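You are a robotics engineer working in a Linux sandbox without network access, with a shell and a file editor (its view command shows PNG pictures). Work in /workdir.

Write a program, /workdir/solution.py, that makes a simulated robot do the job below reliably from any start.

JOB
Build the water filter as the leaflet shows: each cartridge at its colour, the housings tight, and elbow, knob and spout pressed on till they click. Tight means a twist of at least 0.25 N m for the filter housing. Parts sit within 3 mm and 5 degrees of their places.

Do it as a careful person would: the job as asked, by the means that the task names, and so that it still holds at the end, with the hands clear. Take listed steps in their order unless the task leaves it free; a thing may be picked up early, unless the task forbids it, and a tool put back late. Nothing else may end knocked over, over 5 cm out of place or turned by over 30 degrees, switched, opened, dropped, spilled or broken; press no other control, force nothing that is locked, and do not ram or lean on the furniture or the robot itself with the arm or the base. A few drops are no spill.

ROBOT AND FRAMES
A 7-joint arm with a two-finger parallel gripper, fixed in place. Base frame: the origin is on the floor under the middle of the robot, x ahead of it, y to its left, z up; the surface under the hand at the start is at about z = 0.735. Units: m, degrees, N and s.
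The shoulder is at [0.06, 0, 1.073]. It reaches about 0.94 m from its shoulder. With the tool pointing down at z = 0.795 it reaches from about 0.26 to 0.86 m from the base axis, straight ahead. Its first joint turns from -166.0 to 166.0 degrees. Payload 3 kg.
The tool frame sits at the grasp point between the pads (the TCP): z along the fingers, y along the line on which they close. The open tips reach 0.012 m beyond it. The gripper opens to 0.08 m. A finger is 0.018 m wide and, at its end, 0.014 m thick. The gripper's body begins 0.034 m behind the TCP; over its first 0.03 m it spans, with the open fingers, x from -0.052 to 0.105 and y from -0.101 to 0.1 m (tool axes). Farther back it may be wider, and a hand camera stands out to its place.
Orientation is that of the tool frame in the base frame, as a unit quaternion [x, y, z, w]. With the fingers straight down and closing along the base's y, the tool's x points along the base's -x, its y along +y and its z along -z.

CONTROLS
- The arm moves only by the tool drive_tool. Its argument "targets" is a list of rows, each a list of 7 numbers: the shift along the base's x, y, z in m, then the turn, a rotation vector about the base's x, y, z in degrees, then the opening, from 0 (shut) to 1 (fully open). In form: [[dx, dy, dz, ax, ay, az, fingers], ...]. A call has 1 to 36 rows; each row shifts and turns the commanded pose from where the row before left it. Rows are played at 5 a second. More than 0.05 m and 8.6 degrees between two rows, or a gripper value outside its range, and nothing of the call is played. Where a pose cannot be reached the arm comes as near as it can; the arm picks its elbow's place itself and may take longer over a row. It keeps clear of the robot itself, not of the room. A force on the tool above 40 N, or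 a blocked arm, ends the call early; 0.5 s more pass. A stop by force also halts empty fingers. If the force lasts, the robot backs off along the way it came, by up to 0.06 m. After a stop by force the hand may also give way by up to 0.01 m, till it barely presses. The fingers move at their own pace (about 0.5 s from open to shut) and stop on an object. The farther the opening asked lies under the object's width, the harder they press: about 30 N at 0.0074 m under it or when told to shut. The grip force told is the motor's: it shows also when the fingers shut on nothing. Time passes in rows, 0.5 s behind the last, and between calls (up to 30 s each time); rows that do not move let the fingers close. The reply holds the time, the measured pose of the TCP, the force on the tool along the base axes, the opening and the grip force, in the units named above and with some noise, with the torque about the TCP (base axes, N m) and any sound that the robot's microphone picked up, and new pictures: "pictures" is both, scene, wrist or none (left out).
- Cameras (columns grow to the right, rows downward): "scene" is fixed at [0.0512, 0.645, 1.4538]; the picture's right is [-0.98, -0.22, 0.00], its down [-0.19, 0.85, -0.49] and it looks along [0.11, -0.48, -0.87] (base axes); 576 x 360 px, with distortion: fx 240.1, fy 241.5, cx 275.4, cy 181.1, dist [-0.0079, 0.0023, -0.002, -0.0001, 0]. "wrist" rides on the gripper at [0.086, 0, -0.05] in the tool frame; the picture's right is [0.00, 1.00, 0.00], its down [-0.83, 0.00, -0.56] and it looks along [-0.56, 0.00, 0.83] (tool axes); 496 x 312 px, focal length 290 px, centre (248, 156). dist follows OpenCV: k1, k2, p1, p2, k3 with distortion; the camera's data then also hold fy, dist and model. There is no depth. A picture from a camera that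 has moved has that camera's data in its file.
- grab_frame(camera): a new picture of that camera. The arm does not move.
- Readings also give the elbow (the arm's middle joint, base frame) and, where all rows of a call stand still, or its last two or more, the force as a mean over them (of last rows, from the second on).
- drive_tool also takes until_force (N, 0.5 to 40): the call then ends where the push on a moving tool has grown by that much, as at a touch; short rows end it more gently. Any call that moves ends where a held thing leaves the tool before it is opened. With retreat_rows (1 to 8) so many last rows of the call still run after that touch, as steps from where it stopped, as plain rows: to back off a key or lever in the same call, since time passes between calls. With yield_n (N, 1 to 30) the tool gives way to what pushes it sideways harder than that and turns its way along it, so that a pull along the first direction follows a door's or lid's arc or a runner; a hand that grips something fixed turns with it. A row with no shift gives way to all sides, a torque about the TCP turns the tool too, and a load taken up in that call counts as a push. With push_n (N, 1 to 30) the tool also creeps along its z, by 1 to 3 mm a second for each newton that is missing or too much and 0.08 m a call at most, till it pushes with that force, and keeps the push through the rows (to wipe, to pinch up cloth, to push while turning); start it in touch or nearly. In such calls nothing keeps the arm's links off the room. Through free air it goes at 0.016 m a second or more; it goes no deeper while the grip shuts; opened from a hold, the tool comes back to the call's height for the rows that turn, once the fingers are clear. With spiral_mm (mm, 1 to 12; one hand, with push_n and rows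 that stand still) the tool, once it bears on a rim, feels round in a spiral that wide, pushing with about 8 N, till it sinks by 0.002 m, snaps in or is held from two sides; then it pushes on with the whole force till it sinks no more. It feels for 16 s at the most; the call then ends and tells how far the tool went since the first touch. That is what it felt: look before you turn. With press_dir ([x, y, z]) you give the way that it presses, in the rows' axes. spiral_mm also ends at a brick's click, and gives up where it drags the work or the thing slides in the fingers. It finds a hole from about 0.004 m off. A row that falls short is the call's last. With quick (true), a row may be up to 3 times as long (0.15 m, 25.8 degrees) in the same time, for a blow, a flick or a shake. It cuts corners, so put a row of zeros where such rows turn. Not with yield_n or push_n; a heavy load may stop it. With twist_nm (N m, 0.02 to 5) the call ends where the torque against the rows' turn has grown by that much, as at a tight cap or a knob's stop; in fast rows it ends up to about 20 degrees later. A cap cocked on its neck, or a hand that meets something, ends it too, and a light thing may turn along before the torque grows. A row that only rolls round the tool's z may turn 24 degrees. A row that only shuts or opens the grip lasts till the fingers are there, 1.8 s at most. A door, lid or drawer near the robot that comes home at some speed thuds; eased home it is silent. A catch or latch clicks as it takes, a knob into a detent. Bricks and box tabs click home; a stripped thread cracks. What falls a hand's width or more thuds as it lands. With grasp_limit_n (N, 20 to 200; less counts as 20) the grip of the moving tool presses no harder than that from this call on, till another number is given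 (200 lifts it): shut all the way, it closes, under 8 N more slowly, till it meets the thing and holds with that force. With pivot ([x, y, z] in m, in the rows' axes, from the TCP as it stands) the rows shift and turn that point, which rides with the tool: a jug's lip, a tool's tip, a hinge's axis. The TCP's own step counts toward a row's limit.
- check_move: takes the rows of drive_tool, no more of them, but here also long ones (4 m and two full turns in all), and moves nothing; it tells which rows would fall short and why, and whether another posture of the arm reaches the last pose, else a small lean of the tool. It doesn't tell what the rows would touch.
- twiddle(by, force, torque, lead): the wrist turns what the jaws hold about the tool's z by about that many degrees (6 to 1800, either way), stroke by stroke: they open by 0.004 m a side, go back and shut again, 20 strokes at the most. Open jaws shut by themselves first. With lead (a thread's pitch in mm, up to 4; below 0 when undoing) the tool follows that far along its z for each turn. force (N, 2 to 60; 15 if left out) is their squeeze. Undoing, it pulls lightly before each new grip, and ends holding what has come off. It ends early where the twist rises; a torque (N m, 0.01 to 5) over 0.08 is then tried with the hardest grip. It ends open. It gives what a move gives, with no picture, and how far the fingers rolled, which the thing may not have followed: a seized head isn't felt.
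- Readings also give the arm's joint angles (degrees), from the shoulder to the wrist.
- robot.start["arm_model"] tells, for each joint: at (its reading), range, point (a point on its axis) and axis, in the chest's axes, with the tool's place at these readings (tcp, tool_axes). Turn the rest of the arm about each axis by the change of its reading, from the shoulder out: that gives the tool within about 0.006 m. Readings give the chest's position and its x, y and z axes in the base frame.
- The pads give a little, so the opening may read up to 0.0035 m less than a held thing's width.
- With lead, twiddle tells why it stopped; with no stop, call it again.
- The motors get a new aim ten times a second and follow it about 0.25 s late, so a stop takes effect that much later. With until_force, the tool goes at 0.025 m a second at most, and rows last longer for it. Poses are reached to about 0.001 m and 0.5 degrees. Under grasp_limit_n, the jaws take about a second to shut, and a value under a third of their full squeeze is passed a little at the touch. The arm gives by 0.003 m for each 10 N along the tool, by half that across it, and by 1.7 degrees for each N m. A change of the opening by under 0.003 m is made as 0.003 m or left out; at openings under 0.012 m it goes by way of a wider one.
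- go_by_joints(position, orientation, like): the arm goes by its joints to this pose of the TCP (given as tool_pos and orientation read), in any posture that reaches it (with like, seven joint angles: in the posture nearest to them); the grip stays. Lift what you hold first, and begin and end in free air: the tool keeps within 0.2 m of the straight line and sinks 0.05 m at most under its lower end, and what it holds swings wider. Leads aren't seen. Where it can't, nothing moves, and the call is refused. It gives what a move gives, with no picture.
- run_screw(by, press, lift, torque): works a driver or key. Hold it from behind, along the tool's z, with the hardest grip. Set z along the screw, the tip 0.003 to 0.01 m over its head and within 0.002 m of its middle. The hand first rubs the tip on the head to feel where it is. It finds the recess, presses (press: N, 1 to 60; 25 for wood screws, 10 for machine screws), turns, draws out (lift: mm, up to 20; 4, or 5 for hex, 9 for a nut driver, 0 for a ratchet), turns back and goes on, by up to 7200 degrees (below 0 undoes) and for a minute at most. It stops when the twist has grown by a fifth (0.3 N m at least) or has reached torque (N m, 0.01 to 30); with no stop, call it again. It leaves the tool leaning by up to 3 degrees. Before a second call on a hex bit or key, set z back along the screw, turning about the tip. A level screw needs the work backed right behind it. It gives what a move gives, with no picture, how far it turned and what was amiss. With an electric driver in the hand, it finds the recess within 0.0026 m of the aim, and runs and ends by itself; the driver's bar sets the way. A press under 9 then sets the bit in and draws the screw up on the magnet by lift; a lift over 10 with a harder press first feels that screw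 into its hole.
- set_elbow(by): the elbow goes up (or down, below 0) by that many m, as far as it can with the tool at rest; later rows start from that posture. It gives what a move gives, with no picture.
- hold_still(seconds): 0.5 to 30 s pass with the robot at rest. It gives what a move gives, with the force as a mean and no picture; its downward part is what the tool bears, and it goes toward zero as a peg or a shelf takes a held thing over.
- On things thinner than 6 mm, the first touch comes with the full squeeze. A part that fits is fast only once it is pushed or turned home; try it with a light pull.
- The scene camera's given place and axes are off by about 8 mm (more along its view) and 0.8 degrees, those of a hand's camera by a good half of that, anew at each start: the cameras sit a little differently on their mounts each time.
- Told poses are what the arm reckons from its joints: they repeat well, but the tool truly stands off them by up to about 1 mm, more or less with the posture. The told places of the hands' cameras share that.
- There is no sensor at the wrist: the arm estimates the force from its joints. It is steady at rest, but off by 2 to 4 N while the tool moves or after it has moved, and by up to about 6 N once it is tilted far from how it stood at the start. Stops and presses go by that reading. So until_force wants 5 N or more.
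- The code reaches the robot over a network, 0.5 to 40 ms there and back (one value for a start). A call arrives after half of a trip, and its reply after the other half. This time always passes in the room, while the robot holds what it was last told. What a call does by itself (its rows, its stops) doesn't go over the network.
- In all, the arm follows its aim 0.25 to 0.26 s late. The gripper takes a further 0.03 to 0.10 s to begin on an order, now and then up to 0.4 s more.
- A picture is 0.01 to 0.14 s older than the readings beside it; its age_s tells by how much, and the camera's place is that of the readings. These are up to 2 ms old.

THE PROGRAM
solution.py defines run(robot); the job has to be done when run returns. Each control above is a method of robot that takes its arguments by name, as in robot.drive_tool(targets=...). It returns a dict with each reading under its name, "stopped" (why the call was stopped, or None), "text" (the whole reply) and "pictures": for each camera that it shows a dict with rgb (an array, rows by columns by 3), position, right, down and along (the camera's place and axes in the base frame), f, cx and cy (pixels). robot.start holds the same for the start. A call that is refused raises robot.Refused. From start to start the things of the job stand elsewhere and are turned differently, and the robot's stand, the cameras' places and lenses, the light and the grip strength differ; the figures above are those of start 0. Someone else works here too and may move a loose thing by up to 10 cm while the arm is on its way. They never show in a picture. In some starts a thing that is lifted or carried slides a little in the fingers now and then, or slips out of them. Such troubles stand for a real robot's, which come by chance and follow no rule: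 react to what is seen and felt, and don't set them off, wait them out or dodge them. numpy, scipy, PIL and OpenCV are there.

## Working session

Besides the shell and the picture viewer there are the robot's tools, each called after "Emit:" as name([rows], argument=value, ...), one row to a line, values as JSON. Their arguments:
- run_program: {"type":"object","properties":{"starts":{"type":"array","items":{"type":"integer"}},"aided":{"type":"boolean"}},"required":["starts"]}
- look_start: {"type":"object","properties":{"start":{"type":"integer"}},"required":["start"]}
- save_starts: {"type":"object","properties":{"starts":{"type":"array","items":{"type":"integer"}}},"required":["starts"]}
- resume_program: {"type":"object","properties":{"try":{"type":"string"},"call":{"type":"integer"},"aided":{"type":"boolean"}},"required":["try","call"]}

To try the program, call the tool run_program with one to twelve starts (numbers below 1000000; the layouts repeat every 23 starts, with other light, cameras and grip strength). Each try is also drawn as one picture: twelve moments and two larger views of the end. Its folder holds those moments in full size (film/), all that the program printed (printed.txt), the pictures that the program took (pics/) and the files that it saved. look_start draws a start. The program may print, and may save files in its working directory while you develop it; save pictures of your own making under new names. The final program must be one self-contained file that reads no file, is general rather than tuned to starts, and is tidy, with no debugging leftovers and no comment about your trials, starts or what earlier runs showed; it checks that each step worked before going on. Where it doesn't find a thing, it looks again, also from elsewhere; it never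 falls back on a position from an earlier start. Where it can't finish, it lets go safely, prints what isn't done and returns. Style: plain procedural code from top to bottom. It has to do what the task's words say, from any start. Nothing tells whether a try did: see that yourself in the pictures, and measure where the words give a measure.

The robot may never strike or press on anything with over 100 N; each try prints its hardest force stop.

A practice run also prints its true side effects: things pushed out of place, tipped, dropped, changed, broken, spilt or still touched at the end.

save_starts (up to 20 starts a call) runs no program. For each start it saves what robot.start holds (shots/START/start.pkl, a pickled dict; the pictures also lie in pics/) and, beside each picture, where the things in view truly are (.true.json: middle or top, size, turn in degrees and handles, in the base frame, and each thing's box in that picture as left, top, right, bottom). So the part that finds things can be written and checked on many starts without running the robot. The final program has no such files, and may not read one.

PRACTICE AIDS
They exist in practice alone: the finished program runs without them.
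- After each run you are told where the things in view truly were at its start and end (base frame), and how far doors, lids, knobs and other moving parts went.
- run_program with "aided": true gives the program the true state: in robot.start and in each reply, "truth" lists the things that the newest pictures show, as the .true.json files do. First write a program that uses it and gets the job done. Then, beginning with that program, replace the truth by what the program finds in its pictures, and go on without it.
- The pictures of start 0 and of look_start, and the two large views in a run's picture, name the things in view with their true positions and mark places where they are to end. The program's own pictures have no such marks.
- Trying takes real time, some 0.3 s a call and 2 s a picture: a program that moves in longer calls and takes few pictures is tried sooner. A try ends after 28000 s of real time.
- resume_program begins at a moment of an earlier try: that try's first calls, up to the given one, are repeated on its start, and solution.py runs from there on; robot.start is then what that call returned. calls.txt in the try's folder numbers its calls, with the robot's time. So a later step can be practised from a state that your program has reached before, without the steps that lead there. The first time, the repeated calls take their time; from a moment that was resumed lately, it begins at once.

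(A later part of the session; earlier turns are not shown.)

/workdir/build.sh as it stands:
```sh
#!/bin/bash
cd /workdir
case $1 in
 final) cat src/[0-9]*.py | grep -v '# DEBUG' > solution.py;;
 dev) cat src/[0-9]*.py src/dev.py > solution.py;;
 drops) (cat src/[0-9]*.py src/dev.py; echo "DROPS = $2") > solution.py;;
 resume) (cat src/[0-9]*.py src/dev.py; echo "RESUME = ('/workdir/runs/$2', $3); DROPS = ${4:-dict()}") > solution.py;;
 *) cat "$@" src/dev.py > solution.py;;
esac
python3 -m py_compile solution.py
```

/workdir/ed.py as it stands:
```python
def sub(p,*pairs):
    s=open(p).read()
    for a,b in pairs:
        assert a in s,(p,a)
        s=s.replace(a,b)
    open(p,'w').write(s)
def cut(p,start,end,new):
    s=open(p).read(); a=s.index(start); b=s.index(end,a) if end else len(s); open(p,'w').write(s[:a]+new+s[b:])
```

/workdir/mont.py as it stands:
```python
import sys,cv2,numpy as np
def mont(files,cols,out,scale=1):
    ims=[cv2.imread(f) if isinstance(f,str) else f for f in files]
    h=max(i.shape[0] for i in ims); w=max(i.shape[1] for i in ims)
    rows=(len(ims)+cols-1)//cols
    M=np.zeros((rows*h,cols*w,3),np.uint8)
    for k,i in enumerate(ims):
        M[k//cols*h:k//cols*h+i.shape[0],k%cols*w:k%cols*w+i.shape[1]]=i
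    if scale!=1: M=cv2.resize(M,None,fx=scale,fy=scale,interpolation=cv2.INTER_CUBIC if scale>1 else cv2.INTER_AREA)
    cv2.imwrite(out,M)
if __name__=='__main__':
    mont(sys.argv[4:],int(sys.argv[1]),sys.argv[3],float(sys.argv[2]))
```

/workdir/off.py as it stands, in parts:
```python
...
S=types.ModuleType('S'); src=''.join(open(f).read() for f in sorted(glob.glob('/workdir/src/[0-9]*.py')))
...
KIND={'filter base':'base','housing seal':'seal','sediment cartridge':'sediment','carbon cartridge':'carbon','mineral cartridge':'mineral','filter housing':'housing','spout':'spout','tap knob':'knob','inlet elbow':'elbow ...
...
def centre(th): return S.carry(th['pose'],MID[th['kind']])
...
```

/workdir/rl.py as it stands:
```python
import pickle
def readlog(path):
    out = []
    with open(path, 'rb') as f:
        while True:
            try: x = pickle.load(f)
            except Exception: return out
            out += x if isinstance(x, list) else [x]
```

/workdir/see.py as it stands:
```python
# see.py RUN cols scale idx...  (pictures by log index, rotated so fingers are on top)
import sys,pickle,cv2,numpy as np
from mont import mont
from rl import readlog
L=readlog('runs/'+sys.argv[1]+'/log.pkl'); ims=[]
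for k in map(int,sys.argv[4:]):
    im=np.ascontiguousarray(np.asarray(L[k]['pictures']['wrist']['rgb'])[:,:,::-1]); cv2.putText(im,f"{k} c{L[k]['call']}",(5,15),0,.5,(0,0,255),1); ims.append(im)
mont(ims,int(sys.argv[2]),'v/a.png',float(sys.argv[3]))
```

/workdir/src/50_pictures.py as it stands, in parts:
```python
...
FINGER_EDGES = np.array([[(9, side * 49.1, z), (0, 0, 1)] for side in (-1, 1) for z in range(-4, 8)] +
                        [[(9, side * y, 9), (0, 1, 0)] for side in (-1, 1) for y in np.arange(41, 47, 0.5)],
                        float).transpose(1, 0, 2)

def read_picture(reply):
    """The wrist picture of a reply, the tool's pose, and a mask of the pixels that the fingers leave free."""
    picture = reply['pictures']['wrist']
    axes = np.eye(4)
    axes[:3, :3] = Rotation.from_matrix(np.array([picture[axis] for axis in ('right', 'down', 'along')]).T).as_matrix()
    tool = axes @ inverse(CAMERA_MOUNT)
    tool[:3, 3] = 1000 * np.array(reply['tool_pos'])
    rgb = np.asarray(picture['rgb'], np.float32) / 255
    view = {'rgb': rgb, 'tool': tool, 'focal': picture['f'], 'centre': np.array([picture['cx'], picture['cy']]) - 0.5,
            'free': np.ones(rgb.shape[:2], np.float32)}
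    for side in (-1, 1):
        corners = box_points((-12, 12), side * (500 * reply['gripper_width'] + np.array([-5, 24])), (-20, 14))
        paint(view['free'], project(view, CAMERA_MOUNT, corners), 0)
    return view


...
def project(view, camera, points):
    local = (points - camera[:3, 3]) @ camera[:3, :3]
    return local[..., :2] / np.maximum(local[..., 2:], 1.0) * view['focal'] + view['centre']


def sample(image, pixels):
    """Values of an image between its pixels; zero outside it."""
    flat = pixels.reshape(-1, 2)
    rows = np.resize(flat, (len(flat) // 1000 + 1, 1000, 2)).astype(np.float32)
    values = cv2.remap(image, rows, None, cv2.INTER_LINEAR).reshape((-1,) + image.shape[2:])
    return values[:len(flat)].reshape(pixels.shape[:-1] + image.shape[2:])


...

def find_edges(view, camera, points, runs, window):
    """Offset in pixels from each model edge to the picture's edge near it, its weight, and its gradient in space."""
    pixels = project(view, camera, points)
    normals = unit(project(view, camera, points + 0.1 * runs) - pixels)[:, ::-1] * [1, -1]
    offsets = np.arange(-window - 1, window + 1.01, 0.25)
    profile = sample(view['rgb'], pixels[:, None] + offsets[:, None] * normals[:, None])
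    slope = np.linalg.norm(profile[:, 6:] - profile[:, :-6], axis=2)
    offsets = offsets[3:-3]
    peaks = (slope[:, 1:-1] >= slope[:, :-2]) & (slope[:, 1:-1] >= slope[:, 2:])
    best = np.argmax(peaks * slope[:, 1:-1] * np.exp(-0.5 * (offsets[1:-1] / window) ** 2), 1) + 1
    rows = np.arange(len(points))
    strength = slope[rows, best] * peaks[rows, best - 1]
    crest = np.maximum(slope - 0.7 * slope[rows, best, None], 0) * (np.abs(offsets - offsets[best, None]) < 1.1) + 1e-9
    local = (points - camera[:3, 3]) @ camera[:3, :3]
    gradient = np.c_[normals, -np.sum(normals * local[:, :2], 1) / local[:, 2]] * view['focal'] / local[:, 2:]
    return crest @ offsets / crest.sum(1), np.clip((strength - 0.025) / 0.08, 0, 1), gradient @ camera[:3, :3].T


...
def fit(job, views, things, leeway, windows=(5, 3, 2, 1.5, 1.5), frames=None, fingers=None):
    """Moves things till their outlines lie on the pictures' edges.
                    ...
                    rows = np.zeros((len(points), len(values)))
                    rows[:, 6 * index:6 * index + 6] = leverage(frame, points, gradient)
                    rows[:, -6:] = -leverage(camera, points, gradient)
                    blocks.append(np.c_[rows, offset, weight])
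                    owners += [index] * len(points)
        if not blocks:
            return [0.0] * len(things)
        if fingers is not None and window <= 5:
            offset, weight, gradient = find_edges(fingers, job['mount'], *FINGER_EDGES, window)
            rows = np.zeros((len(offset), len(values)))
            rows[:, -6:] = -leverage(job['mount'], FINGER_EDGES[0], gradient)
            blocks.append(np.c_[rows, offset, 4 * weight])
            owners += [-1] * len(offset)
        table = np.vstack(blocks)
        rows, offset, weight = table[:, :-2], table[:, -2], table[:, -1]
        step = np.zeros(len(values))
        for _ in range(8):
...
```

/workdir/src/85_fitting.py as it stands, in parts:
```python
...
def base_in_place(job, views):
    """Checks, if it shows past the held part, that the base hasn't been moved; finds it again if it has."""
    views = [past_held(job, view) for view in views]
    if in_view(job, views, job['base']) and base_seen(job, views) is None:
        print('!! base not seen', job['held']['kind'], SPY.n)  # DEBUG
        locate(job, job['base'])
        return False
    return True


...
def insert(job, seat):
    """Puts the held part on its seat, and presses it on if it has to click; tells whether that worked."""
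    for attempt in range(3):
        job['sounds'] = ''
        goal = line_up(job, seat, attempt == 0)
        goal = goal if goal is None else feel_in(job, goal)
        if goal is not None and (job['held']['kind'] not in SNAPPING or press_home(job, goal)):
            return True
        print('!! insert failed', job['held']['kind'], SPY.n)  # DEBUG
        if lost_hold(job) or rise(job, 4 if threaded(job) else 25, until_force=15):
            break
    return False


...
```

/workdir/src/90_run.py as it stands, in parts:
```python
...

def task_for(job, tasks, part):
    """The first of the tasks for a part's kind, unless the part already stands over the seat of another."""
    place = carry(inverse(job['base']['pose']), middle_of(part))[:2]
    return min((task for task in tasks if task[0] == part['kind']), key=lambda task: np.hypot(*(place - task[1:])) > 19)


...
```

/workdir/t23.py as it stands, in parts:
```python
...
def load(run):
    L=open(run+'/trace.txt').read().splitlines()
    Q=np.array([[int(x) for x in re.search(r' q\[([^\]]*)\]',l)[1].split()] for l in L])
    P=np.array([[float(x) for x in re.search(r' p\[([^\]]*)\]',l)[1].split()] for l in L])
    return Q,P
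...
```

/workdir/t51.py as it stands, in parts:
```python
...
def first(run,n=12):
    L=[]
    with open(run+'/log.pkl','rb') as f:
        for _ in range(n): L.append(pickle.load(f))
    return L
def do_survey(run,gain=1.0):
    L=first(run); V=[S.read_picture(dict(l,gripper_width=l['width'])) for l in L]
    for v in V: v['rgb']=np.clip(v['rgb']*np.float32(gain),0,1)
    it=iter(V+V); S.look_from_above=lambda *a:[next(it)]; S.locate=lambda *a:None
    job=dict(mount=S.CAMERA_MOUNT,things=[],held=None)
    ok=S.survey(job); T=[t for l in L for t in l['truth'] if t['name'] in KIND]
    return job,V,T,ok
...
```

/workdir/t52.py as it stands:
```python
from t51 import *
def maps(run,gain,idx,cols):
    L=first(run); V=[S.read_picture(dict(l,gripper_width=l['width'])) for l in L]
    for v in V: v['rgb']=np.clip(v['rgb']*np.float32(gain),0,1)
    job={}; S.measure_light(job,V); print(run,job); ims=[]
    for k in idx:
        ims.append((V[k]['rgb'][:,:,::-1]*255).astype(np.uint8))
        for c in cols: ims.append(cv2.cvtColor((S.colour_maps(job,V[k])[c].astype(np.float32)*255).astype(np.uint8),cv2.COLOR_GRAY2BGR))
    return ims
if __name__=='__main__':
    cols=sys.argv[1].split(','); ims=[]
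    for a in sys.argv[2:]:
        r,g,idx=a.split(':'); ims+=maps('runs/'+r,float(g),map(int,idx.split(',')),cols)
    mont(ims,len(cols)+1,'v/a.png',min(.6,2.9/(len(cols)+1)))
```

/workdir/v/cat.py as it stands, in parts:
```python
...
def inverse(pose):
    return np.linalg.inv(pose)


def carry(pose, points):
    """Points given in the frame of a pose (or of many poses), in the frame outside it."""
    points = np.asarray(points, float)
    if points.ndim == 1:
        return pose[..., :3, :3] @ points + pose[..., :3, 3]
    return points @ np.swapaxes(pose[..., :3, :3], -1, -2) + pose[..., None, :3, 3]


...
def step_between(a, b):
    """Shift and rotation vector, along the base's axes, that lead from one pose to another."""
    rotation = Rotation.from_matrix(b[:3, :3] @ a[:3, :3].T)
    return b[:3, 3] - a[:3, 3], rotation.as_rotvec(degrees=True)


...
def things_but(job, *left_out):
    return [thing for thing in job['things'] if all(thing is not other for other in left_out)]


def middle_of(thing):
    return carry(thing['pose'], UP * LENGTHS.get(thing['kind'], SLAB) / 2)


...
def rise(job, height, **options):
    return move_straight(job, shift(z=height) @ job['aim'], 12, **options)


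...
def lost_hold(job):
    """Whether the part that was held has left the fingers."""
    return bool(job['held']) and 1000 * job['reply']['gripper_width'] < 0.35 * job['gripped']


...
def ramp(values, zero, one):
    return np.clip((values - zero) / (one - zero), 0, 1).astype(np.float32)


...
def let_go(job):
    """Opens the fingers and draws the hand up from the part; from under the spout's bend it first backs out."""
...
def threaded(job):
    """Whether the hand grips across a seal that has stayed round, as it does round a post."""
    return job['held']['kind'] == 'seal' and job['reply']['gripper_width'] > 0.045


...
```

```bash
cd /workdir && cp final_v3.py solution.py; cut -c1-150 runs/053_start218/out.txt | head -100
```

```text
   likeliest sediment 60 [0.26, 0.26] at [930. 152. 784.] moved [-0.94 -0.65  0.38]
   likeliest seal 60 [0.74, 0.89] at [540. 414. 762.] moved [ 0.51 -0.19  0.36]
[37 p18] ('seal', -90.0, 0) at [540. 414. 762.] up1.00 err [-0.59  0.05 -0.28] yaw 46.5 tilt 0/0 w8 cost 1.8 tilt 10 h 13 yaw 0 stop [636. 545. 807.] 
   still_there 0.82 0.43 [ 0.16 -0.08  0.  ]
   gripped 5.5 41.3
   lower 20.0 [-0.33  0.34] [-1.3, -0.5, 0.6] 
   measure_grip [0.64 0.68] gain 0.05 [ 0.23 -0.36  0.29] [1.23 0.67 0.  ] ERR [-0.7  1.1  0.2] tilt 1/0
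   base_seen 0.68 [ 1.04  0.82 -0.25] [-0.   -0.    0.31]
   lower 8.5 [0.35 0.51] [-1.0, 0.5, 0.4] 
   lower -7.2 [ 0.92 -0.08] [-0.4, 1.0, 1.1] stopped in row 11: the force on the tool changed by as much as was asked; the commanded pose now lies on 
   likeliest seal 60 [0.56, 0.15] at [638. 544. 798.] moved [ 0.68 -1.12 -5.41]
[59 p24] ('seal', -90.0, 0) at [638. 544. 798.] up0.89 err [-0.32  0.61  0.59] yaw -1.3 tilt 27/28 w55 cost 1.3 tilt 20 h 8 yaw 0 direct
   still_there 0.65 0.3 [-0.25 -0.61 -0.  ]
   gripped 55.2 38.7
   measure_grip [0.73 0.72] gain 0.12 [-0.38 -0.14  0.42] [ 0.35 -2.61  0.  ] ERR [-0.3  0.4  0.1] tilt 3/1
   base_seen 0.82 [0.64 0.53 0.01] [-0.    0.   -0.09]
   lower 13.2 [-0.16  0.  ] [-0.1, 1.4, 1.6] 
   measure_grip [0.76 0.44] gain 0.14 [-0.17  0.07 -0.02] [-0.12 -0.63  0.  ] ERR [-0.5  0.   0.4] tilt 1/2
   lower 3.6 [0.44 0.12] [-1.8, -0.2, 0.5] stopped in row 9: the force on the tool changed by as much as was asked; the commanded pose now lies on the
   base_seen 0.8 [ 1.09 -0.05 -0.39] [-0.   -0.   -0.05]
   inspect [0.78 0.88 0.42 0.59 0.59 0.59 0.55 0.45 0.41 0.52 0.44] 0.52 [-0.34  1.01 -5.45] [ 0.29 -0.62  0.  ]
!! not well seal 79 True
   likeliest base 60 [0.23, 0.38] at [700. 484. 767.] moved [-0.02 -0.34 -0.  ]
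   likeliest seal 60 [0.4, 0.37] at [643. 554. 784.] moved [ 0.13 -0.5   2.71]
   likeliest seal 60 [0.77, 0.89] at [602. 352. 762.] moved [-0.05 -0.25  0.31]
[97 p39] ('seal', 0.0, 0) at [602. 352. 762.] up1.00 err [-0.95  0.14 -0.26] yaw 47.9 tilt 0/0 w8 cost 1.9 tilt 10 h 13 yaw 0 stop [693. 476. 807.] up
   still_there 0.82 0.39 [ 0.05 -0.05  0.  ]
   gripped 5.5 41.3
   lower 20.1 [0.1  0.37] [-0.8, -0.6, 0.5] 
   measure_grip [0.64 0.65] gain 0.04 [-0.37 -0.39 -0.05] [ 0.89 -1.47  0.  ] ERR [-0.6  0.9 -0.7] tilt 2/0
   base_seen 0.62 [ 0.58  0.49 -0.21] [-0.    0.    0.27]
   lower 7.7 [-0.18 -0.56] [-1.8, 0.3, 1.8] 
   lower -8.0 [ 0.12 -0.56] [-2.1, 0.5, 2.7] stopped in row 11: the force on the tool changed by as much as was asked; the commanded pose now lies on 
   likeliest seal 60 [0.52, 0.11] at [697. 479. 797.] moved [ 4.01  2.8  -4.74]
[119 p45] ('seal', 0.0, 0) at [697. 479. 797.] up0.89 err [-0.58  0.54  0.43] yaw 20.2 tilt 27/27 w55 cost 1.3 tilt 15 h 11 yaw 0 direct
   still_there 0.63 0.27 [-0.76 -1.09 -0.  ]
   [call 124 drive_tool stopped: stopped in row 1: the held thing left the tool; the commanded pose is now the measured one] [0.6961, 0.4772, 0.8045] 
   gripped 55.5 38.8
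   measure_grip [0.74 0.72] gain 0.07 [-0.37  0.04  0.45] [-0.36 -1.83 -0.  ] ERR [-0.8  0.6  0.2] tilt 2/1
   base_seen 0.1 [-0.18 -0.15  0.01] [-0.   -0.   -0.01]
!! base not seen seal 129
   [call 130 drive_tool stopped: stopped in row 3: the held thing left the tool; the commanded pose is now the measured one] [0.7033, 0.4671, 0.8565] 
!! insert failed seal 201
!! dropped seal 201
Slipped out of the fingers: seal
   likeliest base 60 [0.2, 0.41] at [704. 489. 767.] moved [4.41 4.87 0.  ]
   likeliest seal 60 [0.0, 0.0] at [761. 334. 787.] moved [-0.62  0.9   0.06]
   likeliest rest 130 [0.61, 0.76] at [538. 415. 764.] moved [0.05 0.76 0.  ]
   likeliest seal 220 [0.36, 0.01] at [702. 484. 795.] moved [-59.79 151.11   7.39]
   likeliest seal 60 [0.59, 0.34] at [701. 483. 797.] moved [-0.72 -1.19  2.49]
[230 p60] ('seal', 0.0, 0) at [701. 483. 797.] up0.88 err [-0.72  0.28  1.02] yaw -106.0 tilt 28/28 w55 cost 1.5 tilt 15 h 11 yaw 0 direct
   still_there 0.69 0.28 [-0.05 -0.63 -0.  ]
   gripped 54.3 41.7
   measure_grip [0.73 0.76] gain 0.01 [-0.02 -0.23 -0.3 ] [2.03 0.64 0.  ] ERR [0.5 0.7 0.5] tilt 2/3
   base_seen 0.76 [0.89 0.77 0.02] [-0.   -0.   -0.09]
   lower 14.2 [0.27 0.14] [-0.6, 0.2, 1.7] 
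   measure_grip [0.69 0.63] gain 0.02 [-0.61  0.05  0.41] [ 0.08 -0.72  0.  ] ERR [-0.7  0.8 -0.2] tilt 1/1
   lower 1.0 [0.3  0.43] [-1.3, -1.2, 2.4] stopped in row 9: the force on the tool changed by as much as was asked; the commanded pose now lies on the
   base_seen 0.76 [ 0.68  0.06 -0.24] [0.   0.   0.07]
   inspect [0.75 0.77 0.53 0.53 0.55 0.51 0.5  0.52 0.4  0.42 0.49] 0.47 [ 0.11  0.29 -5.89] [ 0.21 -0.09  0.01]
!! not well seal 250 True
   likeliest base 60 [0.26, 0.3] at [705. 489. 767.] moved [-0.11  0.47 -0.  ]
   likeliest seal 60 [0.45, 0.44] at [706. 489. 782.] moved [ 0.46 -0.06  0.68]
[263 p72] ('seal', 0.0, 0) at [706. 489. 782.] up0.99 err [-0.29  0.83 -2.29] yaw 124.0 tilt 8/0 NO PLAN
   likeliest seal 60 [0.78, 0.89] at [476. 477. 762.] moved [-1.53  1.1   0.42]
[269 p75] ('seal', 0.0, 0) at [476. 477. 762.] up1.00 err [-0.77  0.32  0.  ] yaw 45.9 tilt 0/0 w8 cost 2.6 tilt 0 h 13 yaw -180 stop [699. 481. 807.]
   still_there 0.82 0.42 [ 0.11 -0.09  0.  ]
   gripped 5.2 40.9
   lower 19.6 [-0.6  -0.28] [-1.7, -0.1, -0.4] 
   measure_grip [0.71 0.73] gain 0.02 [-0.38  0.14 -0.46] [0.74 0.25 0.  ] ERR [-0.   0.4  0.3] tilt 1/0
   base_seen 0.71 [-0.08 -0.07 -0.02] [-0.    0.   -0.07]
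   lower 7.4 [-0.17 -0.34] [-1.6, -0.1, 0.2] 
   lower -8.6 [0.48 0.83] [-2.5, -0.1, 0.3] stopped in row 12: the force on the tool changed by as much as was asked; the commanded pose now lies on t
   likeliest seal 60 [0.34, 0.06] at [698. 482. 797.] moved [-1.77  0.79 -4.5 ]
[291 p81] ('seal', 0.0, 0) at [698. 482. 797.] up0.90 err [-0.26  0.34  0.09] yaw -163.1 tilt 26/27 w55 cost 1.2 tilt 15 h 8 yaw 0 direct
   still_there 0.74 0.05 [-0.35 -0.3  -0.  ]
   likeliest base 60 [0.26, 0.32] at [705. 488. 767.] moved [ 0.22 -0.55 -0.  ]
   likeliest seal 60 [0.47, 0.41] at [698. 482. 798.] moved [ 0.08 -0.08  0.57]
[307 p88] ('seal', 0.0, 0) at [698. 482. 798.] up0.88 err [-0.18  0.26  0.66] yaw -169.5 tilt 28/27 w55 cost 1.2 tilt 15 h 8 yaw 0 direct
   still_there 0.52 0.05 [-0.86 -1.04 -0.  ]
   gripped 55.9 37.5
   measure_grip [0.69 0.69] gain 0.04 [ 0.25 -0.07  0.03] [-0.03 -0.05 -0.  ] ERR [-0.5  0.6  0.2] tilt 0/1
   base_seen 0.9 [0.94 0.82 0.02] [-0.   -0.   -0.07]
   lower 13.9 [-0.12 -0.17] [-1.6, -0.4, 1.5] 
   measure_grip [0.77 0.77] gain 0.02 [-0.05  0.04  0.02] [-0.07 -0.23  0.  ] ERR [-0.3  0.3  1. ] tilt 0/1
   lower 7.4 [0.13 0.49] [-1.1, 0.4, 2.3] stopped in row 7: the force on the tool changed by as much as was asked; the commanded pose now lies on the 
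   base_seen 0.78 [ 0.31  0.2  -0.37] [ 0.    0.   -0.01]
   inspect [0.88 0.87 0.79 0.71 0.62 0.53 0.63 0.55 0.53 0.51 0.61] 0.05 [-0.04  0.58  0.84] [-1.34 -0.01 -0.01]
!! not well seal 327 True
   likeliest base 60 [0.2, 0.34] at [704. 489. 767.] moved [-0.51  0.08  0.  ]
   likeliest seal 60 [0.01, 0.15] at [705. 489. 788.] moved [-0.02 -0.02  0.04]
   likeliest rest 130 [0.76, 0.92] at [536. 416. 764.] moved [ 0.64 -0.16  0.  ]
   likeliest seal 220 [0.03, 0.22] at [705. 489. 788.] moved [-0.06 -0.39 -0.1 ]
   likeliest seal 60 [0.05, 0.14] at [705. 489. 788.] moved [ 0.02  0.3  -0.01]
   likeliest rest 130 [0.78, 0.93] at [536. 416. 764.] moved [ 0.55 -0.6   0.  ]
   likeliest seal 450 [0.04] at [447. 584. 768.] moved [-258.12   95.43  -19.52]
   likeliest seal 60 [0.03, 0.02] at [444. 579. 768.] moved [-2.84 -5.85  0.02]
   likeliest rest 130 [0.81, 0.96] at [536. 416. 764.] moved [-0.2   0.21  0.  ]
   likeliest seal 700 [0.06] at [402.  53. 738.] moved [ -45.3  -531.73  -30.01]
   likeliest seal 60 [0.03, 0.01] at [364.  52. 738.] moved [-38.12  -0.45  -0.24]
```

```bash
cd /workdir && sed -n 118,133p runs/053_start218/trace.txt | cut -c1-230; python - <<'EOF'
import pickle,numpy as np,glob,json
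np.set_printoptions(precision=2,suppress=True,linewidth=200)
R=pickle.load(open('v/t42.pkl','rb')); A=np.array([r[1:] for r in R])[:,1]
print(len(A)); print('base err xyz pct',np.percentile(A[:,3:6],[0,5,50,95,100],0))
Z=set()
for f in glob.glob('shots/*/**/*.true.json',recursive=True):
    d=json.load(open(f)); d=d if isinstance(d,list) else d.get('things',d)
    for t in d:
        if isinstance(t,dict) and t.get('name')=='filter base': Z.add(round(t['centre'][2],4))
print(Z)
Z={}
for run in glob.glob('runs/0*/log.pkl'):
    try:
        with open(run,'rb') as f:
            for _ in range(8):
                l=pickle.load(f)
                for t in l['truth']:
                    if t['name']=='filter base': Z[run]=t['centre'][2]
    except Exception: pass
print(len(Z),set(Z.values()))
EOF
python see.py 053_start218 4 0.7 42 43 44 45 46 47 48 49
```

```text
118 32r d[ 41.9  -6.4 -18. ] a[-31.1   6.1 177. ] o30  -> p[689.8 476.3 893.6] q[  26   55   20   65  -27   58 -122] f[-0.2, -0.3, 0.5] w29.5 g0.0  
119 1r d[0. 0. 0.] a[0. 0. 0.] o30 {'pictures': 'wrist'} -> p[689.2 476.4 893. ] q[  26   55   20   65  -27   58 -121] f[-0.4, -1.8, 0.0] w29.5 g0.0  
120 1r d[0. 0. 0.] a[0. 0. 0.] o77  -> p[689.2 476.4 892.9] q[  26   55   20   65  -27   58 -121] f[-0.6, -1.8, 0.0] w77.1 g0.0  
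121 23r d[  6.9   1.  -49.4] a[  27.4   10.  -118.9] o77  -> p[695.7 476.  843.7] q[ 34  55   4  70  -1  43 -14] f[0.2, 0.1, 1.8] w77.1 g0.0  
122 1r d[0. 0. 0.] a[0. 0. 0.] o77 {'pictures': 'wrist'} -> p[695.5 476.2 843. ] q[ 34  55   4  70  -1  43 -14] f[0.9, 0.2, 1.8] w77.1 g0.1  
123 10r d[  0.5   1.  -38.5] a[ 0.1  0.1 -0.1] o77 {'until_force': 7.0} -> p[696.1 477.3 804.5] q[ 34  60   4  68  -1  41 -15] f[-1.0, -0.9, 1.4] w77.1 g0.1  
124 1r d[0. 0. 0.] a[0. 0. 0.] o56  -> p[696.1 477.2 804.5] q[ 34  60   4  68  -1  41 -15] f[-0.8, -0.9, 1.3] w55.5 g38.1 stopped in row 1: the held thing left the tool; the commanded pose is  
125 1r d[0. 0. 0.] a[0. 0. 0.] o0  -> p[696.1 477.2 804.5] q[ 34  60   4  68  -1  41 -15] f[-0.8, -0.6, 1.4] w55.5 g38.8  
126 1r d[0. 0. 8.] a[0. 0. 0.] o0 {'until_force': 9} -> p[696.1 477.2 812.3] q[ 34  59   4  68  -1  42 -15] f[0.8, 1.1, -1.4] w55.5 g38.5  
127 15r d[2.6 7.2 4.9] a[-29.7  -6.3 100. ] o0  -> p[698.2 484.9 816.9] q[  34   65   10   55  -28   57 -100] f[-0.8, 1.0, 1.2] w55.5 g38.5  
128 1r d[0. 0. 0.] a[0. 0. 0.] o0 {'pictures': 'wrist'} -> p[699.  484.2 816.8] q[  34   65   10   56  -28   56 -100] f[-0.2, 1.4, 1.4] w55.5 g38.6  
129 1r d[0. 0. 0.] a[0. 0. 0.] o0 {'pictures': 'wrist'} -> p[699.  484.3 816.9] q[  34   65   10   55  -28   56 -100] f[-0.1, 1.4, 1.3] w55.5 g38.1  
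130 16r d[  16.  -117.1  156.3] a[ 18.4  13.1 -54.3] o0  -> p[703.3 467.1 856.5] q[ 31  59  11  60 -24  58 -95] f[-1.1, -0.2, 0.4] w0.0 g31.1 stopped in row 3: the held thing left the tool; the commanded pose is  
131 31r d[-119.2   32.7  117. ] a[  26.7   -2.3 -150.2] o0  -> p[584.  499.9 973.8] q[ 52  35 -10  84   1  58  52] f[-1.7, -0.2, 0.5] w0.0 g31.5  
132 7r d[23.6 55.8  0. ] a[ -0.1   0.  -30. ] o0  -> p[607.1 555.4 973.4] q[ 54  52 -13  55   5  74  82] f[-0.3, 0.2, 1.3] w0.0 g31.5  
133 22r d[  71.5 -221.6  -23.5] a[ 14.1  -9.9 119.1] o0  -> p[679.  334.  950.3] q[ 15  30  13  97  10  44 -63] f[-1.5, 0.7, 1.1] w0.0 g31.5  
72
base err xyz pct [[-1.86 -1.46 -0.7 ]
 [-1.17 -0.98 -0.16]
 [-0.04  0.02  0.82]
 [ 0.86  1.14  1.71]
 [ 1.68  1.18  2.19]]
{0.783}
82 {0.783}
```

View /workdir/v/a.png

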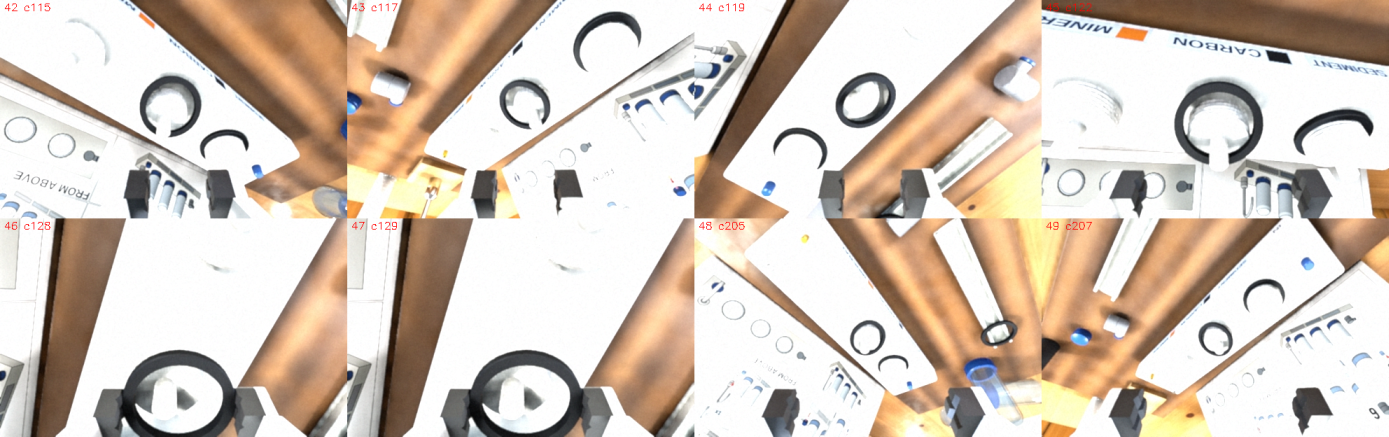

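```bash
cd /workdir && python - <<'EOF'
from t51 import *
L=first('runs/053_start218',52)
for k,l in enumerate(L):
    if k>=36: print(k,l['call'],[(t['centre'],t['yaw']) for t in l['truth'] if t['name']=='filter base'],[(t['centre'],t['tilt']) for t in l['truth'] if t['name']=='housing seal' and t['centre'][2]>.786])
EOF
cat src/30_arm.py | sed -n 1,60p
```

```text
36 93 [([0.701, 0.484, 0.783], -50.0)] []
37 95 [([0.701, 0.484, 0.783], -50.0)] []
38 97 [([0.701, 0.484, 0.783], -50.0)] []
39 100 [([0.701, 0.484, 0.783], -50.0)] []
40 106 [([0.701, 0.484, 0.783], -50.0)] [([0.694, 0.476, 0.841], 0)]
41 108 [([0.701, 0.484, 0.783], -50.0)] [([0.694, 0.476, 0.831], 0)]
42 115 [([0.706, 0.488, 0.783], -49.0)] [([0.698, 0.478, 0.797], 27)]
43 117 [([0.706, 0.488, 0.783], -49.0)] [([0.698, 0.478, 0.797], 27)]
44 119 [([0.706, 0.488, 0.783], -49.0)] [([0.698, 0.478, 0.797], 27)]
45 122 [([0.706, 0.488, 0.783], -49.0)] [([0.698, 0.478, 0.797], 27)]
46 128 [([0.706, 0.488, 0.783], -49.0)] [([0.701, 0.483, 0.809], 1)]
47 129 [([0.706, 0.488, 0.783], -49.0)] [([0.701, 0.483, 0.809], 1)]
48 205 [([0.706, 0.488, 0.783], -49.0)] [([0.702, 0.483, 0.796], 28)]
49 207 [([0.706, 0.488, 0.783], -49.0)] [([0.702, 0.483, 0.796], 28)]
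50 209 [([0.706, 0.488, 0.783], -49.0)] [([0.702, 0.483, 0.796], 28)]
51 211 [([0.706, 0.488, 0.783], -49.0)] [([0.702, 0.483, 0.796], 28)]
# ---------------------------------------------------------------------------- the arm

SHOULDER = np.array([60.0, 0.0, 1073.0])
UPPER_ARM, FOREARM, WRIST_OFFSET, TOOL_LENGTH = 326.6, 392.8, 88.0, 207.0
CAMERA_PITCH = 55.75
CAMERA_MOUNT = shift(86, 0, -50) @ turn(y=CAMERA_PITCH - 90) @ turn(z=90)


def posture(tools):
    """Wrist, elbow, spare reach and the three wrist angles of the arm with its elbow up."""
    along = tools[..., :3, 2]
    flange = tools[..., :3, 3] - TOOL_LENGTH * along
    wrist = flange
    for _ in range(5):
        line = wrist - SHOULDER
        length = np.linalg.norm(line, axis=-1, keepdims=True)
        line = line / length
        above = unit(UP - line[..., 2:] * line)
        dip = np.arccos(np.clip((length ** 2 + FOREARM ** 2 - UPPER_ARM ** 2) / (2 * length * FOREARM), -1, 1))
        elbow = wrist - FOREARM * (np.cos(dip) * line - np.sin(dip) * above)
        dip = np.maximum(dip, 0.1) + np.radians(12.1)
        forward = np.cos(dip) * line - np.sin(dip) * above
        side = unit(forward - np.sum(forward * along, -1, keepdims=True) * along)
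        wrist = flange - WRIST_OFFSET * side
    under = -np.sin(dip) * line - np.cos(dip) * above
    roll = np.degrees(np.arctan2(np.sum(tools[..., :3, 1] * side, -1), -np.sum(tools[..., :3, 0] * side, -1)))
    return {'wrist': wrist, 'elbow': elbow,
            'spare': UPPER_ARM + FOREARM - np.linalg.norm(wrist - SHOULDER, axis=-1),
            'swing': angle_between(along - np.sum(along * forward, -1, keepdims=True) * forward, under),
            'bend': angle_between(forward, along),
            'roll': wrap(roll + 45) - 45}


def strain(tools):
    """Zero for an easy posture, rising to one at the limits of the arm and above one beyond them."""
    arm = posture(tools)
    straight = np.maximum(20 - arm['bend'], 0)
    limits = [(45 - arm['spare']) / 43, (arm['spare'] - 370) / 60, (arm['swing'] - 60 + 4 * straight) / 45,
              (45 - arm['bend'] - 0.8 * straight) / 29, (arm['bend'] - 125) / 25, (np.abs(arm['roll'] + 45) - 100) / 57]
    return np.maximum(np.max(limits, 0), 0)


def polar(tool):
    """A tool pose as bearing, radius, height, yaw and the two parts of its tilt."""
    offset = tool[:3, 3] - SHOULDER
    bearing = heading(offset)
    local = turn(z=-bearing) @ tool @ DOWN
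    tilt = unit(np.cross(UP, local[:3, 2])) * angle_between(UP, local[:3, 2])
    yaw = heading((turn(*-tilt) @ local)[:3, 0])
    roll = posture(tool)['roll']
    return np.array([bearing, np.hypot(*offset[:2]), tool[2, 3], wrap(yaw + roll) - roll, tilt[0], tilt[1]])


def from_polar(values):
    bearing, radius, height, yaw, tilt_x, tilt_y = np.asarray(values).T
    return shift(SHOULDER[0]) @ turn(z=bearing) @ shift(radius, 0, height) @ turn(tilt_x, tilt_y) @ turn(z=yaw) @ DOWN


def drawn_in(values):
    """Tool poses for rows of polar values, drawn towards the robot where the arm is too short."""
```

```bash
cd /workdir && sed -n 106,117p runs/053_start218/trace.txt | cut -c1-230
```

```text
106 1r d[0. 0. 0.] a[0. 0. 0.] o0 {'pictures': 'wrist'} -> p[676.1 459.2 850.7] q[ 32  56  11  67 -22  59 -88] f[-1.5, 0.7, 0.7] w5.5 g40.7  
107 3r d[ -0.2  -0.3 -10.6] a[ 0.  -0.   0.1] o0 {'until_force': 7.0} -> p[676.  459.4 840.2] q[ 32  56  10  67 -22  58 -88] f[-0.8, -0.6, 0.5] w5.5 g40.9  
108 1r d[0. 0. 0.] a[0. 0. 0.] o0 {'pictures': 'wrist'} -> p[676.  459.2 840.3] q[ 32  56  11  67 -22  58 -88] f[-0.6, -0.3, 0.7] w5.5 g40.4  
109 1r d[-0.2 -0.2  0.3] a[-1.6 -0.5 -0.3] o0 {'until_force': 7.0} -> p[675.6 458.7 840.3] q[ 33  57  10  66 -23  59 -87] f[-0.5, -0.6, 0.4] w5.5 g41.1  
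110 3r d[  0.    0.1 -11.9] a[0.  0.  0.1] o0 {'until_force': 7.0} -> p[675.4 458.5 828.2] q[ 33  58  10  66 -23  58 -87] f[-1.8, 0.3, 1.8] w5.5 g40.8  
111 19r d[  0.1   0.2 -37.9] a[0.  0.  0.1] o0 {'until_force': 7.0} -> p[675.7 458.5 812.5] q[ 33  60   9  65 -24  57 -86] f[-2.1, 0.5, 2.7] w5.5 g41.4 stopped in row 11: the force on the tool changed by as much as was ask 
112 1r d[0. 0. 0.] a[0. 0. 0.] o30  -> p[675.7 458.6 812.7] q[ 33  60   9  65 -24  57 -86] f[-0.5, 0.2, 2.3] w29.5 g0.0  
113 3r d[ 0.3  0.3 24.4] a[0. 0. 0.] o30  -> p[675.7 459.3 836.7] q[ 33  57  10  65 -23  59 -87] f[-0.1, -1.0, 0.1] w29.5 g0.0  
114 13r d[15.  -2.  54.4] a[ 18.3   5.7 -54.6] o30  -> p[690.4 456.7 890.9] q[ 29  53  10  66  -4  58 -45] f[-0.3, 0.6, 0.5] w29.5 g0.1  
115 1r d[0. 0. 0.] a[0. 0. 0.] o30 {'pictures': 'wrist'} -> p[690.4 456.8 891.3] q[ 29  52  10  66  -4  58 -45] f[-0.2, 0.6, 0.5] w29.5 g0.0  
116 17r d[-44.2  25.6  19.5] a[  1.7  -6.9 -89.8] o30  -> p[646.7 483.  911.3] q[ 49  45 -11  79   0  50  50] f[-0.7, -0.9, 1.4] w29.5 g0.1  
117 1r d[0. 0. 0.] a[0. 0. 0.] o30 {'pictures': 'wrist'} -> p[646.6 483.  911.1] q[ 49  45 -11  79   0  50  50] f[-0.8, -0.8, 1.1] w29.5 g0.0  
```

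```bash
cd /workdir && cat > t55.py <<'EOF'
import glob,pickle,os,re,numpy as np
from multiprocessing import Pool
def one(run):
    out=[]; last=None
    try: txt=open(run+'/out.txt').read()
    except Exception: return out
    plans=[(int(m.group(1)),m.group(2),m.group(3)) for m in re.finditer(r"^\[(\d+) p\d+\] \('(\w+)'.*?(direct|stop|SWIVEL|NO PLAN)",txt,re.M)]
    with open(run+'/log.pkl','rb') as f:
        while True:
            try: l=pickle.load(f)
            except Exception: break
            if isinstance(l,list): break
            b=[t for t in l['truth'] if t['name']=='filter base']
            if b:
                c=np.array(b[0]['centre'][:2])*1000
                if last is not None and np.linalg.norm(c-last[0])>2.5:
                    p=[q for q in plans if q[0]<=last[1]]
                    out.append((run[5:],last[1],l['call'],np.round(c-last[0]),p[-1] if p else None))
                last=(c,l['call'])
    return out,sum(p[1]=='seal' and p[2]=='stop' for p in plans)
if __name__=='__main__':
    runs=sorted(r for r in glob.glob('runs/0*') if r[5:8]>='034' and os.path.exists(r+'/log.pkl') and os.path.exists(r+'/out.txt'))
    with Pool(2) as p: R=p.map(one,runs,1)
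    print(len(R),sum(r[1] for r in R))
    for r in R:
        for x in r[0]: print(*x)
EOF
time python t55.py
```

```text
82 230
034_start14 618 624 [ 6. -5.] (615, 'housing', 'direct')
046_start125 710 717 [-1.  6.] (707, 'spout', 'stop')
047_start134 948 956 [-22.   7.] (937, 'spout', 'stop')
048_start134 874 880 [2. 2.] (871, 'spout', 'stop')
053_start218 108 115 [5. 4.] (97, 'seal', 'stop')
real	0m4.297s
user	0m0.993s
sys	0m1.305s
```

```bash
cd /workdir && cp -r src src_bak15 && cat > e3.py <<'EOF'
from ed import sub
sub('src/50_pictures.py',
('''def find_edges(view, camera, points, runs, window):
    """Offset in pixels from each model edge to the picture's edge near it, its weight, and its gradient in space."""
''','''def find_edges(view, camera, points, runs, window, glare):
    """Offset in pixels from each model edge to the picture's edge near it, its weight, and its gradient in space.

    In glare, what is burnt out to white spills a little over its true edge.
    """
'''),
('''    local = (points - camera[:3, 3]) @ camera[:3, :3]
    gradient = np.c_[normals''','''    behind, ahead = [sample(view['rgb'], pixels + (offsets[best, None] + step) * normals).min(1) for step in (-2, 2)]
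    spill = SPILL * (glare - 1) * (ramp(ahead, 0.93, 0.98) - ramp(behind, 0.93, 0.98))
    local = (points - camera[:3, 3]) @ camera[:3, :3]
    gradient = np.c_[normals'''),
('''    return crest @ offsets / crest.sum(1), np.clip((strength - 0.025) / 0.08, 0, 1), gradient @ camera[:3, :3].T''',
'''    return crest @ offsets / crest.sum(1) + spill, ramp(strength, 0.025, 0.105), gradient @ camera[:3, :3].T'''),
("find_edges(view, camera, points, runs, window)\n","find_edges(view, camera, points, runs, window, job['glare'])\n"),
("*FINGER_EDGES, window)","*FINGER_EDGES, window, job['glare'])"),
("\n\ndef read_picture","\nSPILL = 1.5\n\n\ndef read_picture"))
EOF
PYTHONPATH=. python e3.py; cat > t56.py <<'EOF'
from t51 import *
def one(a):
    run,gain,k=a; S.SPILL=k
    job,V,T,ok=do_survey(run,gain); E={}
    for th in job['things']:
        if th['kind'] in('leaflet','board'): continue
        c=[np.array(t['centre'])*1000 for t in T if KIND[t['name']]==th['kind']]
        E.setdefault(th['kind'],[]).append((min([centre(th)-x for x in c],key=np.linalg.norm),th['score']))
    e=S.fit(dict(job,things=[]),V,[dict(job['base'])],[.01]*6,(1.5,))[0]
    return f"{run[5:]} g{gain} glare {job['glare']:.2f} k{k} base {E['base'][0][0]} edges {e:.2f} sed {E['sediment'][0][1]:.2f} mount {np.r_[S.step_between(S.CAMERA_MOUNT,job['mount'])]} rms {np.sqrt(np.mean([x[0][:2]**2 for k in ('seal','knob','carbon','mineral','elbow') for x in E[k]])):.2f}"
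if __name__=='__main__':
    jobs=[('runs/052_start218',1,k) for k in (0,1,1.5,2)]
    for r,g in (('046_start134',1.7),('046_start135',1.6),('039_start64',1.4)): jobs+=[('runs/'+r,1,0)]+[('runs/'+r,g,k) for k in (0,1,2)]
    with Pool(2) as p:
        for r in p.imap(one,jobs): print(r,flush=True)
EOF
export OMP_NUM_THREADS=1; time python t56.py
```

```text
052_start218 g1 glare 1.64 k0 base [-1.19 -0.12  3.11] edges 0.71 sed 0.14 mount [ 3.13 -3.4  -6.05 -0.53 -0.06 -0.17] rms 0.84
052_start218 g1 glare 1.64 k1 base [-0.38  0.35  0.51] edges 0.85 sed 0.28 mount [ 2.63 -3.39 -5.86 -0.55  0.03 -0.17] rms 0.90
052_start218 g1 glare 1.64 k1.5 base [-0.22  0.46 -0.69] edges 0.79 sed 0.28 mount [ 2.43 -3.38 -5.76 -0.55  0.06 -0.16] rms 0.91
052_start218 g1 glare 1.64 k2 base [-0.21  0.46  0.38] edges 0.71 sed 0.24 mount [ 2.2  -3.37 -7.49 -0.54  0.13 -0.16] rms 1.03
046_start134 g1 glare 1.00 k0 base [0.24 0.73 0.88] edges 0.93 sed 0.49 mount [-0.99  3.87 -0.77  0.11 -0.02 -0.05] rms 0.49
046_start134 g1.7 glare 1.40 k0 base [0.03 0.59 2.22] edges 0.86 sed 0.27 mount [-0.84  3.87 -0.84  0.11 -0.04 -0.05] rms 0.48
046_start134 g1.7 glare 1.40 k1 base [0.27 0.71 0.72] edges 0.88 sed 0.37 mount [-1.09  3.87 -0.73  0.11  0.   -0.05] rms 0.48
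046_start134 g1.7 glare 1.40 k2 base [0.33 0.77 0.77] edges 0.82 sed 0.36 mount [-1.28  3.87 -1.49  0.11  0.03 -0.04] rms 0.50
046_start135 g1 glare 1.00 k0 base [-0.07  0.3   1.17] edges 0.93 sed 0.46 mount [ 9.81 -0.98 -3.88  0.09 -0.15 -0.4 ] rms 0.40
046_start135 g1.6 glare 1.50 k0 base [-0.25  0.09  2.37] edges 0.86 sed 0.35 mount [ 9.99 -0.98 -3.93  0.08 -0.18 -0.4 ] rms 0.39
046_start135 g1.6 glare 1.50 k1 base [0.04 0.37 0.41] edges 0.89 sed 0.42 mount [ 9.65 -0.97 -3.8   0.08 -0.12 -0.4 ] rms 0.41
046_start135 g1.6 glare 1.50 k2 base [ 0.35  0.5  -1.17] edges 0.78 sed 0.37 mount [ 9.33 -0.95 -3.67  0.09 -0.08 -0.39] rms 0.44
039_start64 g1 glare 1.06 k0 base [0.18 0.52 0.5 ] edges 0.94 sed 0.44 mount [-5.39  0.83 -1.93 -0.01  0.34 -0.01] rms 0.39
039_start64 g1.4 glare 1.48 k0 base [0.06 0.5  1.05] edges 0.91 sed 0.32 mount [-5.29  0.82 -1.99 -0.01  0.33 -0.02] rms 0.41
039_start64 g1.4 glare 1.48 k1 base [ 0.29  0.54 -0.31] edges 0.89 sed 0.40 mount [-5.55  0.83 -1.82 -0.01  0.37 -0.01] rms 219.39
039_start64 g1.4 glare 1.48 k2 base [ 0.81  0.76 -2.31] edges 0.69 sed 0.33 mount [-5.85  0.83 -1.64 -0.01  0.41 -0.01] rms 219.39
real	3m35.051s
user	6m39.609s
sys	0m0.931s
```

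```bash
cd /workdir && cat > e4.py <<'EOF'
from ed import sub
sub('src/50_pictures.py',("SPILL = 1.5\n",""),("spill = SPILL * (glare - 1)","spill = (glare - 1)"))
sub('src/90_run.py',
('''def task_for(job, tasks, part):
    """The first of the tasks for a part's kind, unless the part already stands over the seat of another."""
    place = carry(inverse(job['base']['pose']), middle_of(part))[:2]
    return min((task for task in tasks if task[0] == part['kind']), key=lambda task: np.hypot(*(place - task[1:])) > 19)
''','''def over_seat(job, part, task):
    return np.hypot(*(carry(inverse(job['base']['pose']), middle_of(part))[:2] - task[1:])) < 19


def task_for(job, tasks, part):
    """The task for a part: that whose seat it already stands over, or else the first whose seat is free."""
    others = [other for other in things_but(job, part) if other['kind'] == part['kind']]
    return min((task for task in tasks if task[0] == part['kind']),
               key=lambda task: (not over_seat(job, part, task), any(over_seat(job, other, task) for other in others)))
'''))
sub('src/85_fitting.py',
('''        print('!! base not seen', job['held']['kind'], SPY.n)  # DEBUG
''','''        print('!! base not seen', job['held']['kind'], SPY.n)  # DEBUG
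        if threaded(job):
            let_go(job)
'''),
('''        print('!! insert failed', job['held']['kind'], SPY.n)  # DEBUG
        if lost_hold(job) or rise(''','''        print('!! insert failed', SPY.n)  # DEBUG
        if not job['held'] or lost_hold(job) or rise('''))
EOF
PYTHONPATH=. python e4.py; sed -n 1,12p src/50_pictures.py; export OMP_NUM_THREADS=1; python t51.py 039_start64:1.4 039_start64:1.2; python t52.py orange,white,black 039_start64:1.4:3,4,9,10 039_start64:1:9,10
```

```text
# ---------------------------------------------------------------------------- pictures

FINGER_EDGES = np.array([[(9, side * 49.1, z), (0, 0, 1)] for side in (-1, 1) for z in range(-4, 8)] +
                        [[(9, side * y, 9), (0, 1, 0)] for side in (-1, 1) for y in np.arange(41, 47, 0.5)],
                        float).transpose(1, 0, 2)



def read_picture(reply):
    """The wrist picture of a reply, the tool's pose, and a mask of the pixels that the fingers leave free."""
    picture = reply['pictures']['wrist']
039_start64 1.4 bas0 boa43 sta52 res41 sea79 sea76 sea76 hou48 hou46 hou45 car50 min18(!821) sed40 kno41 elb56 spo26
039_start64 1.2 bas0 boa44 sta54 res47 sea78 sea77 sea76 hou48 hou46 hou46 car49 min31 sed44 kno46 elb56 spo30
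runs/039_start64 {'balance': array([1., 1., 1.], dtype=float32), 'glare': 1.4843862056732178, 'warmth': np.float32(0.5552029)}
runs/039_start64 {'balance': array([1., 1., 1.], dtype=float32), 'glare': 1.060275912284851, 'warmth': np.float32(0.5772252)}
```

View /workdir/v/a.png

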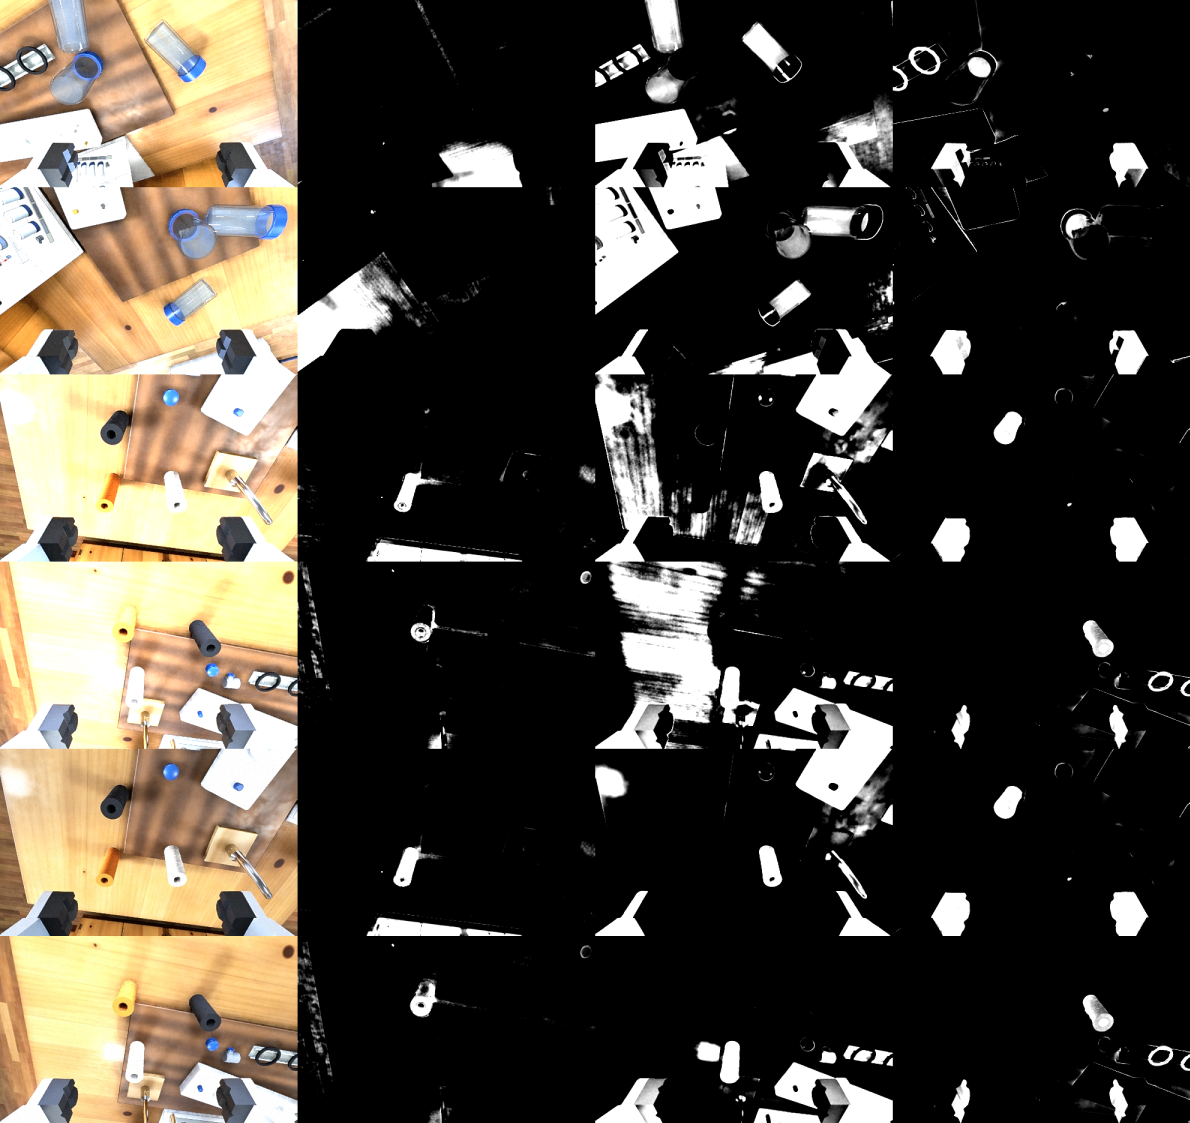

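```bash
cd /workdir && python - <<'EOF'
p='src/50_pictures.py'; s=open(p).read(); s=s.replace("\n\n\n\ndef read_picture","\n\n\ndef read_picture"); open(p,'w').write(s)
EOF
./build.sh final; python lint.py; ./build.sh dev
```

```text
unused top ['run']
run unused set() undefined {'trouble'} shadows set()
[]
```

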